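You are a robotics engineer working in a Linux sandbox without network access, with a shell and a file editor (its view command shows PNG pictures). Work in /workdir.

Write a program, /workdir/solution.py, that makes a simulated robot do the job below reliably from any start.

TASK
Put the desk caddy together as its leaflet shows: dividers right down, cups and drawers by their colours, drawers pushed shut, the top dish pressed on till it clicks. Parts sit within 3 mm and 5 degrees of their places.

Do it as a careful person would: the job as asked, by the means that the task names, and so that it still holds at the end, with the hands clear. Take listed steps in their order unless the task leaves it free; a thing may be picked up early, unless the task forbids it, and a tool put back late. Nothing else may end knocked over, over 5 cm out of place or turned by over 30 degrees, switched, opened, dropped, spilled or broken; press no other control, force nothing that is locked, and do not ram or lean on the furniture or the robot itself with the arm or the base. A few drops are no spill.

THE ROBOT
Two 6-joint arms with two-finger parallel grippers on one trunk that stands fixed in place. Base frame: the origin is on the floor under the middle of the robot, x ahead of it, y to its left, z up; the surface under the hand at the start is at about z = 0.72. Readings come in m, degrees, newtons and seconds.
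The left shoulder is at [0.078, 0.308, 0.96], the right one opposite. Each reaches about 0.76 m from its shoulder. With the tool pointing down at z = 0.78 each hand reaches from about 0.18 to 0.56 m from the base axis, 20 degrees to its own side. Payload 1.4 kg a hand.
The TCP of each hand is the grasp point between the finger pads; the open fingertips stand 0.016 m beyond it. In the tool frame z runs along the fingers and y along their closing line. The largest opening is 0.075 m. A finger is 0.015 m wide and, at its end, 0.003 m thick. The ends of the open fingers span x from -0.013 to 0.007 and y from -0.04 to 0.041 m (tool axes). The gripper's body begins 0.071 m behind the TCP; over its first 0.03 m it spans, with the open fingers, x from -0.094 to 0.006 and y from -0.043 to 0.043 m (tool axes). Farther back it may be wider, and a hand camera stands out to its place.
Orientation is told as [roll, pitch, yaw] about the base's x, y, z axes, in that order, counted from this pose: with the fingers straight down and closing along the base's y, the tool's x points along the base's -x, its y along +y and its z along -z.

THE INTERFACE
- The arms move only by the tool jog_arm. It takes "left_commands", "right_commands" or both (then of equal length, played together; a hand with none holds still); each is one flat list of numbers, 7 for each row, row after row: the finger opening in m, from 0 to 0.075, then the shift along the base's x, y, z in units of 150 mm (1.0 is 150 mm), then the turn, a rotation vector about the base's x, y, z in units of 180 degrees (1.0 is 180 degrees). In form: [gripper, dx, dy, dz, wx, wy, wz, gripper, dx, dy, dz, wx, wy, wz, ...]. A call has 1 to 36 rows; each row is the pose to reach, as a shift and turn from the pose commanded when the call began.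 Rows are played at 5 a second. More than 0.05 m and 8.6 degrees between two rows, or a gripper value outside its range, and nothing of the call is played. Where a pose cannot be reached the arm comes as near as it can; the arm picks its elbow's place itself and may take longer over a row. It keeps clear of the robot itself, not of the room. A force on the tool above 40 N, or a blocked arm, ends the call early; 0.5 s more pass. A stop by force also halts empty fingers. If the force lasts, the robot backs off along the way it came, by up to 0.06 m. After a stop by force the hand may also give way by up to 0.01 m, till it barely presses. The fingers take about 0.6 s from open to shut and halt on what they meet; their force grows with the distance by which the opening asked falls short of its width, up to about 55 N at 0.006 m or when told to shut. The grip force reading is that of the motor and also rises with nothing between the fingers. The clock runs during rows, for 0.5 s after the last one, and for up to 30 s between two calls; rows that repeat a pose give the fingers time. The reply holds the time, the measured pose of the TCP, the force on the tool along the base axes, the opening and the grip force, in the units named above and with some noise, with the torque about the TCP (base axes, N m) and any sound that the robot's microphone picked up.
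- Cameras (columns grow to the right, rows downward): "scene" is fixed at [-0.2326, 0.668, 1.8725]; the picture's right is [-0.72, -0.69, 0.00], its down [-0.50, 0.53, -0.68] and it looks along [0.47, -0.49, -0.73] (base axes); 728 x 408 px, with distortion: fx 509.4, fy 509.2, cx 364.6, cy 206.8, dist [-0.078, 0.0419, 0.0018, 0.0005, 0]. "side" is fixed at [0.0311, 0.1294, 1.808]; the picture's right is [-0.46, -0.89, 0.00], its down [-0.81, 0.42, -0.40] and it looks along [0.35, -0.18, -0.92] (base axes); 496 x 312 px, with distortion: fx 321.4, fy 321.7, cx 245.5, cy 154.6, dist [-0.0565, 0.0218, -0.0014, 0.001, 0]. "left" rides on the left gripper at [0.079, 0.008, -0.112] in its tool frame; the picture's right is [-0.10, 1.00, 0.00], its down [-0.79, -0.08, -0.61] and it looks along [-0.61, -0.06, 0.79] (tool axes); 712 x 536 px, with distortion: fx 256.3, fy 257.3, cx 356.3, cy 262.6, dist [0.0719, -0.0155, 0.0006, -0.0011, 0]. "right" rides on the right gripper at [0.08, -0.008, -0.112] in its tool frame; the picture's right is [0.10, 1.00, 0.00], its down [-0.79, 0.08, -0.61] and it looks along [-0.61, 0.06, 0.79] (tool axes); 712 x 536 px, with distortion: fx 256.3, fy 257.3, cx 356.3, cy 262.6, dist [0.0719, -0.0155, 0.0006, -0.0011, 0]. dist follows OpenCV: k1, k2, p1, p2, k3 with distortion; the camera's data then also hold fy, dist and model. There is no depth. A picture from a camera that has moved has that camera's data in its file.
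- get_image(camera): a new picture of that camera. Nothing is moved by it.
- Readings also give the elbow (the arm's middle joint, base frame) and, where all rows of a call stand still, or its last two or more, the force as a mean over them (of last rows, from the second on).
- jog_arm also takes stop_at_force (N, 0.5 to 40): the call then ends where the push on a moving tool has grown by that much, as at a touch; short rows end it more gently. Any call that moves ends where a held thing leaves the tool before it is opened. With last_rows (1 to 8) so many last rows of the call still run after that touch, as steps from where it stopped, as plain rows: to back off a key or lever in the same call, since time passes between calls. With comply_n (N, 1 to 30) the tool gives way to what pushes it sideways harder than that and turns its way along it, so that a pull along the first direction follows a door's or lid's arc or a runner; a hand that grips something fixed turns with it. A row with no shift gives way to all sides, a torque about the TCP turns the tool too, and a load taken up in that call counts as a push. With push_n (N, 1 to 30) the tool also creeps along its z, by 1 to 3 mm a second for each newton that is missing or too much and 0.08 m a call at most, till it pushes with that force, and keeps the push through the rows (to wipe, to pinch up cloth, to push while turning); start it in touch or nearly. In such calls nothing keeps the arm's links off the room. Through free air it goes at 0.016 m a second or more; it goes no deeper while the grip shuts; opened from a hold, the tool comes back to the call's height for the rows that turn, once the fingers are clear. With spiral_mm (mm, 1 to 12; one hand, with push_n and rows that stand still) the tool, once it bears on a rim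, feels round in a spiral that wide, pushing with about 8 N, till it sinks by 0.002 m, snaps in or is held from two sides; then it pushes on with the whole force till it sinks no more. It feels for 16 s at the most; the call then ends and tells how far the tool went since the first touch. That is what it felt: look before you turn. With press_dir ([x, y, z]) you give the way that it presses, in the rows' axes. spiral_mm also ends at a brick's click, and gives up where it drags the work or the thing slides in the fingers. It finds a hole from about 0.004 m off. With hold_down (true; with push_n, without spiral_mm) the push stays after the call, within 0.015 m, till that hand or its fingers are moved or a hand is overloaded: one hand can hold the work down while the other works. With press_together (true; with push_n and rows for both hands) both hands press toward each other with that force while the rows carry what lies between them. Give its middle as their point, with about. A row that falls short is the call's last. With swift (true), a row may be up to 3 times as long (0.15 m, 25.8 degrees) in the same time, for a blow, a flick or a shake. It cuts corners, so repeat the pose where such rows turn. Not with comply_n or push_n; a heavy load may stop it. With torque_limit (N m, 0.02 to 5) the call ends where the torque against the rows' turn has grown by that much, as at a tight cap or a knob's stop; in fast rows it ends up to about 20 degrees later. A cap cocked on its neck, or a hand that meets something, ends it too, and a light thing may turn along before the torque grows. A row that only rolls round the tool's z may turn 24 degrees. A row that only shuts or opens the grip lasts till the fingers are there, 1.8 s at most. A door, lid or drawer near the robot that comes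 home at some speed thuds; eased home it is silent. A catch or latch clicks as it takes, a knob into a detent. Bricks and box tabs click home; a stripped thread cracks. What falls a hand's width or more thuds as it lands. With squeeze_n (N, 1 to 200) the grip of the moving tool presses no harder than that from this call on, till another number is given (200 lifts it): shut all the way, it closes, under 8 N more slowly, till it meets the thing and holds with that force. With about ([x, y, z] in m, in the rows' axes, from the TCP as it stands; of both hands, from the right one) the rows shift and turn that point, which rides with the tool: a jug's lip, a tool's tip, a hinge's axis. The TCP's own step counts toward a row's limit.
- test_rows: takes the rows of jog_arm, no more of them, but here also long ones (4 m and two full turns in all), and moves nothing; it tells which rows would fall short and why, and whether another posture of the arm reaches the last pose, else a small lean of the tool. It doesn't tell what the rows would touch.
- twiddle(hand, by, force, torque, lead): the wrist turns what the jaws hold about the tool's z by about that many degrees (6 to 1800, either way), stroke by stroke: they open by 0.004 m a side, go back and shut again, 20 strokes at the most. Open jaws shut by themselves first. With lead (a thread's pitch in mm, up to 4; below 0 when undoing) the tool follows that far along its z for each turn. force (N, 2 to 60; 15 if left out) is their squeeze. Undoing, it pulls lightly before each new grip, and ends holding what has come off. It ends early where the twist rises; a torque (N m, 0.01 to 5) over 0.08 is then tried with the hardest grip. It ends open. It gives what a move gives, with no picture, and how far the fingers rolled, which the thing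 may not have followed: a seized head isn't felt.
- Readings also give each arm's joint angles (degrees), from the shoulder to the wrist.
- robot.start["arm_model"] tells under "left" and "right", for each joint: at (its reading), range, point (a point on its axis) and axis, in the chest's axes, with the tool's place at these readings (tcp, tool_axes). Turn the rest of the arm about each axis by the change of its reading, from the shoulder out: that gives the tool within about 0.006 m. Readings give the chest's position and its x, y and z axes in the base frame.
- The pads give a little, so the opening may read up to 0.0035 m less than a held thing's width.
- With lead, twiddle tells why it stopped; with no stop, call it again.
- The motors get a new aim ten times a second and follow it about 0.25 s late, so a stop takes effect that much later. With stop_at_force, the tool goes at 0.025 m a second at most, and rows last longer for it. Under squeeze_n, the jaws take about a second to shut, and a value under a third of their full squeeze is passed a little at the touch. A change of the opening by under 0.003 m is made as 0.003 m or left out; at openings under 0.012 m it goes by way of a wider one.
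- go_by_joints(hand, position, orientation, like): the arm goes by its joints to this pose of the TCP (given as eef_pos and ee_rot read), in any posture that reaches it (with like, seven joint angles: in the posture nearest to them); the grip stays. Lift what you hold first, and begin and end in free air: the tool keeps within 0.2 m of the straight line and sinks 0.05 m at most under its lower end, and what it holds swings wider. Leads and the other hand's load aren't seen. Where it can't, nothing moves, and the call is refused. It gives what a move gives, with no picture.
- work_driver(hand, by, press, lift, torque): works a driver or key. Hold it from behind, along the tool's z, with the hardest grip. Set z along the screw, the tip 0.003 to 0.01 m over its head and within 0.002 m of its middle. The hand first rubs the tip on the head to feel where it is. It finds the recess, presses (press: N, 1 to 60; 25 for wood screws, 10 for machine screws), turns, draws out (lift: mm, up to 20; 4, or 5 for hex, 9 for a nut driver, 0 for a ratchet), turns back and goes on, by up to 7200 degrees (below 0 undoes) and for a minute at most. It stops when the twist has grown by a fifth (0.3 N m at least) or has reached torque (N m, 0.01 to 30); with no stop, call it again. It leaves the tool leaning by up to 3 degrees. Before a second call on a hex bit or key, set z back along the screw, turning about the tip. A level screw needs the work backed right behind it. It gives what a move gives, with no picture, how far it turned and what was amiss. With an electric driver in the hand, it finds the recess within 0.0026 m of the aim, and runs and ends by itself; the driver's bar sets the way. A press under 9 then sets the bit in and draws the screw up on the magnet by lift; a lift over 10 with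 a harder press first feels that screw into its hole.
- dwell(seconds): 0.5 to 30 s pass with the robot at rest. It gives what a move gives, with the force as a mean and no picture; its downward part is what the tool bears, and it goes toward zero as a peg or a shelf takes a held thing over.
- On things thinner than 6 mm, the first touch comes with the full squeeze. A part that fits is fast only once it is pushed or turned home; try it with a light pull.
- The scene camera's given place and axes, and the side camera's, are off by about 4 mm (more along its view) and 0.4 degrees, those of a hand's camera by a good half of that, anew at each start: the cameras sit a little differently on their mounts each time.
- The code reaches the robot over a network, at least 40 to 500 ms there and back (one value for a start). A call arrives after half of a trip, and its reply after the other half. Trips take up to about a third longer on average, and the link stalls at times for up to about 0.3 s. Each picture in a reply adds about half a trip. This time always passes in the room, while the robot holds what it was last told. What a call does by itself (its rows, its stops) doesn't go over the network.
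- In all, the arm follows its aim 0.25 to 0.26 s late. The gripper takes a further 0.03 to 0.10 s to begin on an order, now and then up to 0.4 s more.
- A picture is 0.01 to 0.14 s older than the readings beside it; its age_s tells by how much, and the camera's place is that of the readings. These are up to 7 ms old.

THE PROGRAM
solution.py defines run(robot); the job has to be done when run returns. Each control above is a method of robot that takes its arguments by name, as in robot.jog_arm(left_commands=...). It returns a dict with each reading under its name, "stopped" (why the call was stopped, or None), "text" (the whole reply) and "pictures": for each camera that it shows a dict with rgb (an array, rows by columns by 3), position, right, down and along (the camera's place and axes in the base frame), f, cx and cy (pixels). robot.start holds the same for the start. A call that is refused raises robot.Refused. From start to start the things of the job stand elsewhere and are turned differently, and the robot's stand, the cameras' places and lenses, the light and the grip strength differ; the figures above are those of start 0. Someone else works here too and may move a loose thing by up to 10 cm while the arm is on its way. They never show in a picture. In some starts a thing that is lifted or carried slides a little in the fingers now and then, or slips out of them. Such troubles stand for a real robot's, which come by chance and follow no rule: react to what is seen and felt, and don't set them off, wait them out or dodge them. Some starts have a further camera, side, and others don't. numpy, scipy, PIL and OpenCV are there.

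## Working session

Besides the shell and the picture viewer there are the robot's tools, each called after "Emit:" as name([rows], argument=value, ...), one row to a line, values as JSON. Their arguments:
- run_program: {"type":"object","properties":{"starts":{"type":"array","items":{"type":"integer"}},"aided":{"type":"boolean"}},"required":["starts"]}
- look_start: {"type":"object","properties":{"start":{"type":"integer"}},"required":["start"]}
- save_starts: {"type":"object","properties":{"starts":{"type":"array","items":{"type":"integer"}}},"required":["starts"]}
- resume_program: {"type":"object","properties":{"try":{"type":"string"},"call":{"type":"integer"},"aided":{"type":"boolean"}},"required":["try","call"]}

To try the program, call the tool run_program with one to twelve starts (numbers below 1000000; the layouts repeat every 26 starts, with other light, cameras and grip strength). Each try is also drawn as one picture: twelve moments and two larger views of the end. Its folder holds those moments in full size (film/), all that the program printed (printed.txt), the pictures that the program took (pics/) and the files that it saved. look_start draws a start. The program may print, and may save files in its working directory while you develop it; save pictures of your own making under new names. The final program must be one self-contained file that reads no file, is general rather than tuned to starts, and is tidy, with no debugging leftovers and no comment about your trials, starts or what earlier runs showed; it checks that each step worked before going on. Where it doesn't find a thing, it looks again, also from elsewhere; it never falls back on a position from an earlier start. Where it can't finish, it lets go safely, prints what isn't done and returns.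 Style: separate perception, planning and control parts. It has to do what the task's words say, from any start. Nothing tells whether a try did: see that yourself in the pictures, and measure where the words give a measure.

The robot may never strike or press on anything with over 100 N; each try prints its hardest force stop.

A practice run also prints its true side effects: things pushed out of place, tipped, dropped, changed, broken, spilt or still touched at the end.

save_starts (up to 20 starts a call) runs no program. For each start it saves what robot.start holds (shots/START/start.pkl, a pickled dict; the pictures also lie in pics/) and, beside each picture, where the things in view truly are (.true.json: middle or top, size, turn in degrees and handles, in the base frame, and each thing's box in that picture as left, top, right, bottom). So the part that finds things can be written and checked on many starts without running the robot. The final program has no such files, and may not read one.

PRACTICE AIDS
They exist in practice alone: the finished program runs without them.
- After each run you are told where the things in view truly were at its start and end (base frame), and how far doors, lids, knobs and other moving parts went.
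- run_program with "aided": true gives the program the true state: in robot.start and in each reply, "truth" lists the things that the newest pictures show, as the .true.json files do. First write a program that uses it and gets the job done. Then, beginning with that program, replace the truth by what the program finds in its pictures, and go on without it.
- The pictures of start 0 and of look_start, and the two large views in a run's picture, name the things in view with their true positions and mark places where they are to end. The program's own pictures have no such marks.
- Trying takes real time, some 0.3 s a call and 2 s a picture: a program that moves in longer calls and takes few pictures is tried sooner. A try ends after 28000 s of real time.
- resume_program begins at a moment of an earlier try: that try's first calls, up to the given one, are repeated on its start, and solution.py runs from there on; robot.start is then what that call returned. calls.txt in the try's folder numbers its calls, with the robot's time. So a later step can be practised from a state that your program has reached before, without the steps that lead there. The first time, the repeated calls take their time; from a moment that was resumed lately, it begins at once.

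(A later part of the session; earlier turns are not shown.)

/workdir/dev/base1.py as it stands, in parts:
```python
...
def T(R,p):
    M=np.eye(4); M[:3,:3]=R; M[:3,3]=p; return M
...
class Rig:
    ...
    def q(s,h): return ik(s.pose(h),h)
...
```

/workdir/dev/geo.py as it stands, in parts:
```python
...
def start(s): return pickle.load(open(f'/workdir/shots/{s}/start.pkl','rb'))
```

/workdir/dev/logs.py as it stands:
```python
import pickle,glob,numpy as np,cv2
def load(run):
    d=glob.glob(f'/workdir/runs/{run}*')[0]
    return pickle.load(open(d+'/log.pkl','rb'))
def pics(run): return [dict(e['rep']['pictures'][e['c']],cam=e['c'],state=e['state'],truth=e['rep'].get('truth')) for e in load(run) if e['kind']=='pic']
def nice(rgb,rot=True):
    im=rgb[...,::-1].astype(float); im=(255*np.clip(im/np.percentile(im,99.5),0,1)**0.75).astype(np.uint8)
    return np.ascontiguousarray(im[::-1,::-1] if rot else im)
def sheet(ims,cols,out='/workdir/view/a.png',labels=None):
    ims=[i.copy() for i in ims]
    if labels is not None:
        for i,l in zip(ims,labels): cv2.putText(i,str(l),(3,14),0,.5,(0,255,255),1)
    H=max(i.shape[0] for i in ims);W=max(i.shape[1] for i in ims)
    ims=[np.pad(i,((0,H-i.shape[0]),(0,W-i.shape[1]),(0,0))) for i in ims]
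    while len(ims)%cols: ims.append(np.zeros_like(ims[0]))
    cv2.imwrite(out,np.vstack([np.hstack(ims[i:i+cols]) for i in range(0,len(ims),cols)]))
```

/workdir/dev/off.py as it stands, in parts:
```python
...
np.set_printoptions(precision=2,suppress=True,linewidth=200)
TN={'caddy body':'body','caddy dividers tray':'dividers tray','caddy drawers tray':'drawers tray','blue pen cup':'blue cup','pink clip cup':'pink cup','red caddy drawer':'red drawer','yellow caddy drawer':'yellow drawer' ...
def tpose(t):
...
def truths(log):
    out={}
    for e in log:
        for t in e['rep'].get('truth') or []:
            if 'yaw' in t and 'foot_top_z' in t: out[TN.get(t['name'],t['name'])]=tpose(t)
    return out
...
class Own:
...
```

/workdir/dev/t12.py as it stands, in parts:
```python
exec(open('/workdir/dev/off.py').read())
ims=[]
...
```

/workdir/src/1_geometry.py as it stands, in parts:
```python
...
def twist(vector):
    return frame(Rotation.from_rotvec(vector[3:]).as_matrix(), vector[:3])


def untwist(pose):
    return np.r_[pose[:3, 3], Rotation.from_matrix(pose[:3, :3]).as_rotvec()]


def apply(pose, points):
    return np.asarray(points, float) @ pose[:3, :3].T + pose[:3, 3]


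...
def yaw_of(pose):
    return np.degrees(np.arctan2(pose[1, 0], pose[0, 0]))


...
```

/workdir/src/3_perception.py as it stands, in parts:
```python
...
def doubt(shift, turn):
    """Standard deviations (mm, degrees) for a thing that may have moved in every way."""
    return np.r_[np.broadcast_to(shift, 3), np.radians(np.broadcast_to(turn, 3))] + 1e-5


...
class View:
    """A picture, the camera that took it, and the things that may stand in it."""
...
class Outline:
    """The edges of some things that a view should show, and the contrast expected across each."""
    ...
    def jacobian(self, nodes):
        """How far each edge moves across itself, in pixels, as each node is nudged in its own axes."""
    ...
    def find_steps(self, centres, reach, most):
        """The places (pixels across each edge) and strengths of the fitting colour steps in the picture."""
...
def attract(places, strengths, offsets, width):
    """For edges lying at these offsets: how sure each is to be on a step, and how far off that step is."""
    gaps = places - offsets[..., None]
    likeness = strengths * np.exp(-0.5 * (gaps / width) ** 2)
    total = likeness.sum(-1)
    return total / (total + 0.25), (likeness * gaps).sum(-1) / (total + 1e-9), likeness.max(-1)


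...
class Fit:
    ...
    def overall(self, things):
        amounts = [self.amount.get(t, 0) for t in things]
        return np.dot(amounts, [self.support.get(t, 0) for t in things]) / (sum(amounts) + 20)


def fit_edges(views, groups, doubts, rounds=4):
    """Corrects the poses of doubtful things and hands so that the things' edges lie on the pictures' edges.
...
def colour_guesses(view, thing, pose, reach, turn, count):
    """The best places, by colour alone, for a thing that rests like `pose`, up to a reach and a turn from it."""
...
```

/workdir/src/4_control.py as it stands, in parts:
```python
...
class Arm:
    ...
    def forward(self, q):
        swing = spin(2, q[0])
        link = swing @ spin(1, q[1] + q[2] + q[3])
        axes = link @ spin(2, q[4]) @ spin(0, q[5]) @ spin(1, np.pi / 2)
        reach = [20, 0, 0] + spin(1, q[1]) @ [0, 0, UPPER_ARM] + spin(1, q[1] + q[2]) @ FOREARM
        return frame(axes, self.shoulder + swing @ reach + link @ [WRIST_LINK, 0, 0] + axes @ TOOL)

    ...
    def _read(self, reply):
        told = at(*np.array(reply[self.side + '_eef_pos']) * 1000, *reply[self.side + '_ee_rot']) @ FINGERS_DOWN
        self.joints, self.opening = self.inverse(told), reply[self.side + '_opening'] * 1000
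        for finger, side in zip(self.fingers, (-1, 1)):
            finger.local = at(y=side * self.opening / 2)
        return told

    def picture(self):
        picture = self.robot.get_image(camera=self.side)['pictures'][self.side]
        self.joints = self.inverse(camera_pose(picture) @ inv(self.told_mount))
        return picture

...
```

View /workdir/view/a.png

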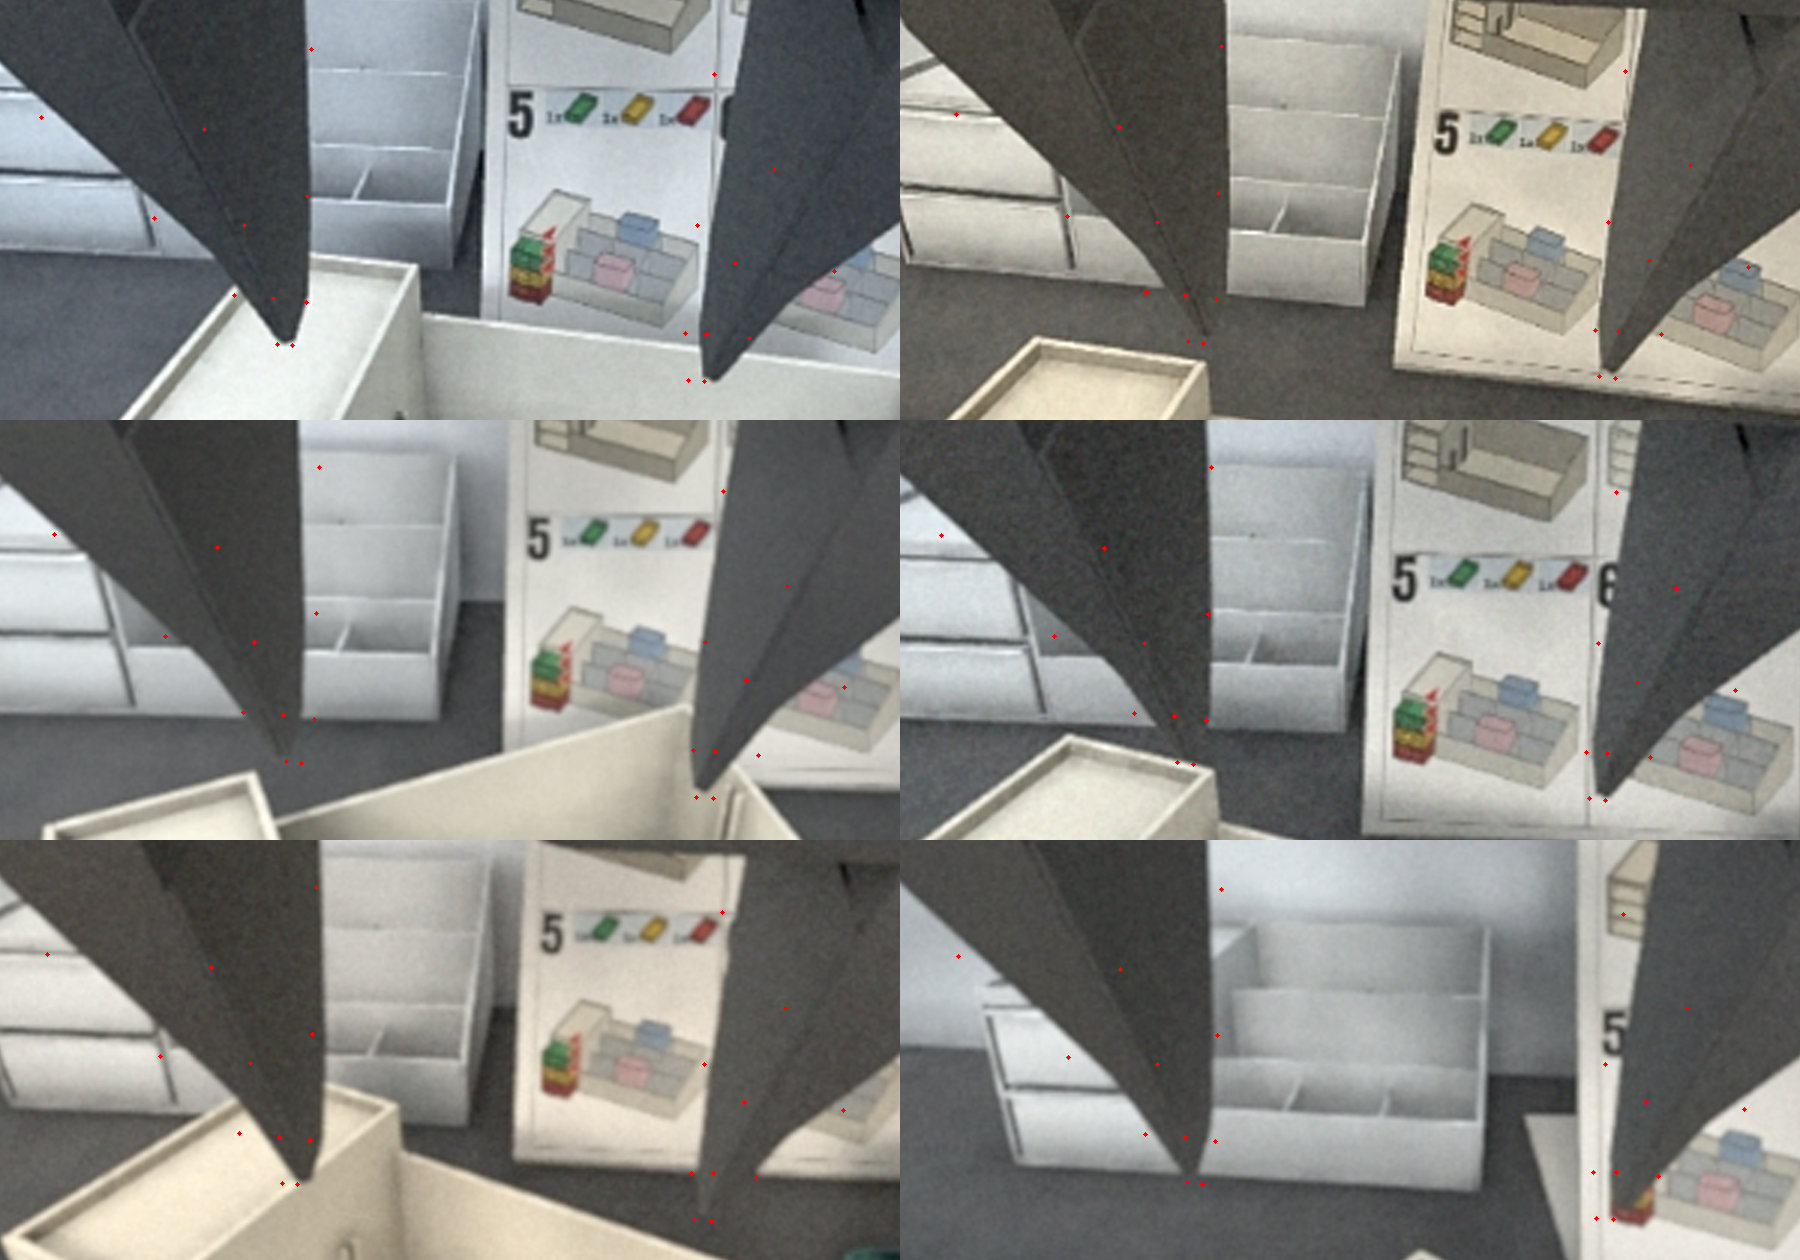

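```bash
cd /workdir/dev; cat > t13.py <<'EOF'
exec(open('/workdir/dev/off.py').read())
def dev_reply(*a): pass
class FR:
    def get_image(s,camera): return dict(pictures={camera:s.p})
ALL=[]
for run in sorted(glob.glob('/workdir/runs/010_*')):
    kit=Kit(); log=pickle.load(open(f'{run}/log.pkl','rb')); tr=truths(log); t0=time.time()
    P=[dict(e['rep']['pictures'][e['c']],cam=e['c'],state=e['state']) for e in log if e['kind']=='pic']
    r=FR(); r.start=log[0]['rep']; arms={h:Arm(r,h) for h in('right','left')}; S=[]
    big=[kit.body,kit.dividers_tray,kit.drawers_tray]
    for t in big: t.local=tr[t.name]
    for i in range(16):
        p=r.p=P[i]; a=arms[p['cam']]; a._read(p['state']); a.picture(); a.local=np.eye(4)
        t=kit.body if i%8>=4 else kit.dividers_tray if i<8 else kit.drawers_tray
        g=[t]+[q for q in kit.parts if q.parent is t]
        v=View(p,a,big+kit.parts+a.fingers+[a.palm])
        f=fit_edges([v],[g],{a:doubt(8,2.5)},5); s1=f.overall(g); f=fit_edges([v],[g],{a:doubt(8,2.5)},5)
        if abs(s1-f.overall(g))>.05 or s1<.5: print(run[-8:],i,s1,f.overall(g))
        S.append((p['cam'],a.joints,t.name,inv(t.pose)@a.camera,f.information,a.told_mount))
        if i==0:
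            a.local=np.eye(4); G=colour_guesses(v,t,at(500,-280,DESK,yaw=-90),160,50,4)
            print(run[-8:],[(np.round((g-tr[t.name])[:2,3]).tolist(),round(yaw_of(g)-yaw_of(tr[t.name]))) for g in G])
    ALL.append((run[-8:],S,tr))
pickle.dump(ALL,open('sight.pkl','wb'))
EOF
OMP_NUM_THREADS=1 python3 t13.py
cat > t14.py <<'EOF'
exec(open('/workdir/dev/off.py').read())
ALL=pickle.load(open('sight.pkl','rb'))
class FR: start=pickle.load(open('/workdir/shots/0/start.pkl','rb'))
A={h:Arm(FR,h) for h in('right','left')}
def grav(a,q):
    def U(q):
        M=a.forward(q); W=M[:3,3]-M[:3,:3]@TOOL; el=UPPER_ARM*np.cos(q[1])
        return (0.8*apply(M,[-25,0,-110])[2]+.9*W[2]+2.0*el)*9.81/1000
    return -np.array([U(q+1e-4*e)-U(q) for e in np.eye(6)])/1e-4
for mode in ('base','grav','sign','both'):
    R=[];X=[]
    for name,S,tr in ALL:
        names=['body','dividers tray','drawers tray']; G=[grav(A[s[0]],s[1]) for s in S]
        W=[np.linalg.cholesky(inv(inv(s[4])+np.diag(doubt(.4,.1)**2))).T for s in S]
        def res(x,raw=False):
            out=[x[:48],x[48:]/np.tile([.4,.4,.3],3)]; E=[]
            for s,g,w in zip(S,G,W):
                e=x[:24] if s[0]=='right' else x[24:48]; k=names.index(s[2]); d=x[48+3*k:51+3*k]
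                off=e[:6]*np.radians(2.5)+(mode in('grav','both'))*e[12:18]*g*np.radians([0,.2,.2,.8,.8,2])+(mode in('sign','both'))*e[18:24]*np.tanh(g/.05)*np.radians(.5)
                m=untwist((s[5]@twist(e[6:12]*doubt(1.5,.25)))@inv(tr[s[2]]@at(d[0],d[1],yaw=d[2])@s[3])@A[s[0]].forward(s[1]+off)); E.append(m); out.append(w@m)
            return np.array(E) if raw else np.concatenate(out)
        x=least_squares(res,np.zeros(57),max_nfev=6).x; R.append(res(x,True)); X+=[x[:24],x[24:48]]
    R=np.vstack(R); X=np.array(X); print(mode,'rms',R[:,:3].std(0),np.degrees(R[:,3:].std(0)))
    print('   mean',X.mean(0).round(1),'\n   sd  ',X.std(0).round(1))
print(np.array(G)[4:8])
EOF
OMP_NUM_THREADS=1 python3 t14.py
```

```text
0_start0 [([74.0, -8.0], -1), ([65.0, -8.0], -13), ([48.0, -8.0], 3), ([74.0, 0.0], 11)]
0_start1 [([74.0, 24.0], -3), ([6.0, 8.0], -3), ([83.0, 8.0], -15), ([24.0, -78.0], 1)]
_start11 [([79.0, -6.0], 2), ([2.0, 3.0], 6), ([2.0, 80.0], 6), ([-23.0, 12.0], 6)]
_start22 [([60.0, 18.0], 1), ([68.0, 18.0], -11), ([-84.0, 10.0], -7), ([-93.0, -16.0], 5)]
_start23 [([6.0, -6.0], 2), ([6.0, -32.0], 10), ([82.0, -6.0], -6), ([6.0, -74.0], 6)]
0_start6 [([52.0, 4.0], -1), ([-50.0, 4.0], 3), ([26.0, 4.0], -1), ([-118.0, -5.0], -1)]
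0_start6 2 0.4604341172561626 0.6266998628028401
0_start6 6 0.51471531730574 0.6857233163921662
0_start7 [([-2.0, 1.0], 1), ([-44.0, -8.0], -3), ([84.0, 18.0], 1), ([-70.0, -8.0], 1)]
0_start9 [([72.0, 3.0], 2), ([54.0, 28.0], 18), ([72.0, -22.0], -6), ([63.0, -22.0], -18)]
base rms [1.32 1.29 1.23] [0.33 0.25 0.16]
   mean [-0.1  0.1  0.1 -0.2  0.2  0.3  0.4  1.  -1.7 -0.  -0.  -0.2  0.   0.   0.  -0.   0.   0.   0.  -0.   0.   0.  -0.   0. ] 
   sd   [0.3 0.5 0.6 0.7 0.6 0.7 0.9 1.5 1.8 1.2 0.6 0.5 0.  0.  0.  0.  0.  0.  0.  0.  0.  0.  0.  0. ]
grav rms [1.01 1.14 0.73] [0.28 0.28 0.17]
   mean [-0.1 -0.3  0.2 -0.2  0.2  0.3  0.5  0.2 -0.7  0.4 -0.  -0.2 -0.   0.3 -0.1  0.6 -0.1  0.  -0.   0.   0.   0.   0.   0. ] 
   sd   [0.3 1.1 0.7 0.9 0.6 0.7 0.9 1.3 2.  0.6 0.7 0.6 0.  0.5 0.4 0.3 0.2 0.  0.  0.  0.  0.  0.  0. ]
sign rms [1.32 1.25 1.23] [0.33 0.25 0.16]
   mean [-0.1  0.1  0.1 -0.2  0.2  0.3  0.4  1.  -1.8  0.1 -0.  -0.2 -0.   0.   0.   0.   0.   0.  -0.   0.   0.  -0.  -0.5  0.1] 
   sd   [0.3 0.5 0.6 0.7 0.6 0.7 0.9 1.5 1.7 1.2 0.6 0.6 0.  0.  0.  0.  0.  0.  0.  0.1 0.1 0.1 0.7 0.2]
both rms [1.   1.09 0.73] [0.29 0.27 0.17]
   mean [-0.1 -0.3  0.2 -0.2  0.2  0.3  0.4  0.3 -0.8  0.5 -0.  -0.2 -0.   0.3 -0.2  0.6 -0.   0.  -0.  -0.1  0.  -0.  -0.5  0.1] 
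   sd   [0.3 1.  0.7 0.9 0.6 0.7 0.9 1.3 2.  0.6 0.7 0.6 0.  0.5 0.4 0.3 0.1 0.  0.  0.2 0.1 0.2 0.8 0.1]
[[-0.    8.88  4.41  0.22 -0.    0.  ]
 [-0.   10.44  4.51  0.32 -0.    0.  ]
 [-0.   11.68  4.65  0.44  0.01 -0.  ]
 [-0.    5.82  4.7   0.94 -0.01  0.  ]]
```

```bash
cd /workdir/dev; cat > t15.py <<'EOF'
exec(open('/workdir/dev/off.py').read())
kit=Kit()
for run in sorted(glob.glob('/workdir/runs/010_*'))[int(sys.argv[1])::2]:
    log=pickle.load(open(f'{run}/log.pkl','rb')); tr=truths(log)
    P=[dict(e['rep']['pictures'][e['c']],cam=e['c'],state=e['state']) for e in log if e['kind']=='pic']
    big=[kit.body,kit.dividers_tray,kit.drawers_tray]
    for t in big: t.local=tr[t.name]
    for h in(0,8):
        H=np.zeros((4,4)); b=np.zeros(4)
        for i in range(h,h+8):
            p=P[i]; o=Own(p); v=View(p,o,big+kit.parts+o.hands)
            g=[kit.body] if i%8>=4 else kit.parts[:4] if i<8 else kit.parts[6:9]
            for _ in range(2): f=fit_edges([v],[g],{o:doubt(8,2.5)},5)
            O=Outline(v,g); z=np.zeros(len(O)); sure,gap,_=attract(*O.find_steps(z,3,3),z,1.); w=sure*O.worth
            d=O.pixels-v.centre; r2=((d/256)**2).sum(1)
            J=np.c_[O.jacobian([o]),(d*O.across).sum(1)/100,O.across,(d*O.across).sum(1)*r2/100]
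            N=J.T@(w[:,None]*J); q=J.T@(w*gap); K=N[6:,:6]@inv(N[:6,:6]); H+=N[6:,6:]-K@N[:6,6:]; b+=q[6:]-K@q[:6]
        print(run[-8:],h,'f%,cx,cy,k1%',np.linalg.solve(H,b),'sd',np.sqrt(np.diag(inv(H)))*.4*3,'f only',(b[0]/H[0,0]).round(2))
EOF
export OMP_NUM_THREADS=1; python3 t15.py 0 > /tmp/a0 2>&1 & python3 t15.py 1 > /tmp/a1 2>&1; wait; cat /tmp/a0 /tmp/a1
```

```text
0_start0 0 f%,cx,cy,k1% [ 0.03 -0.42 -1.27  0.11] sd [0.28 0.41 0.58 0.13] f only 0.15
0_start0 8 f%,cx,cy,k1% [-0.43 -0.64 -2.29 -0.07] sd [0.39 0.52 0.75 0.21] f only 0.09
_start11 0 f%,cx,cy,k1% [ 0.06 -0.15 -1.27  0.14] sd [0.31 0.46 0.61 0.22] f only 0.13
_start11 8 f%,cx,cy,k1% [-0.99 -0.61 -1.53 -0.32] sd [0.3  0.59 0.81 0.2 ] f only -0.58
_start23 0 f%,cx,cy,k1% [ 0.1  -0.65 -1.47  0.28] sd [0.34 0.49 0.65 0.17] f only 0.15
_start23 8 f%,cx,cy,k1% [-0.66 -0.88 -0.97 -0.68] sd [0.32 0.46 0.67 0.2 ] f only 0.38
0_start7 0 f%,cx,cy,k1% [-0.17 -0.46 -0.77 -0.01] sd [0.3  0.5  0.44 0.12] f only -0.08
0_start7 8 f%,cx,cy,k1% [-0.15 -0.67 -0.32 -0.16] sd [0.28 0.41 0.67 0.13] f only 0.04
0_start1 0 f%,cx,cy,k1% [-0.27 -0.54 -0.38 -0.21] sd [0.26 0.34 0.5  0.16] f only -0.0
0_start1 8 f%,cx,cy,k1% [ 0.23 -1.    0.74 -0.3 ] sd [0.24 0.39 0.58 0.15] f only 0.32
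_start22 0 f%,cx,cy,k1% [-0.02 -0.36 -1.    0.07] sd [0.28 0.33 0.55 0.17] f only 0.08
_start22 8 f%,cx,cy,k1% [-0.18 -0.71 -1.03 -0.16] sd [0.25 0.41 0.56 0.17] f only 0.12
0_start6 0 f%,cx,cy,k1% [ 0.28 -1.15 -0.37  0.13] sd [0.39 0.53 0.84 0.18] f only 0.35
0_start6 8 f%,cx,cy,k1% [-0.9  -0.47 -2.79 -0.07] sd [0.43 0.62 1.01 0.19] f only 0.04
0_start9 0 f%,cx,cy,k1% [-0.03 -0.6  -1.48  0.15] sd [0.29 0.41 0.59 0.22] f only 0.08
0_start9 8 f%,cx,cy,k1% [-0.38 -0.22 -0.84 -0.45] sd [0.3  0.42 0.66 0.21] f only 0.15
```

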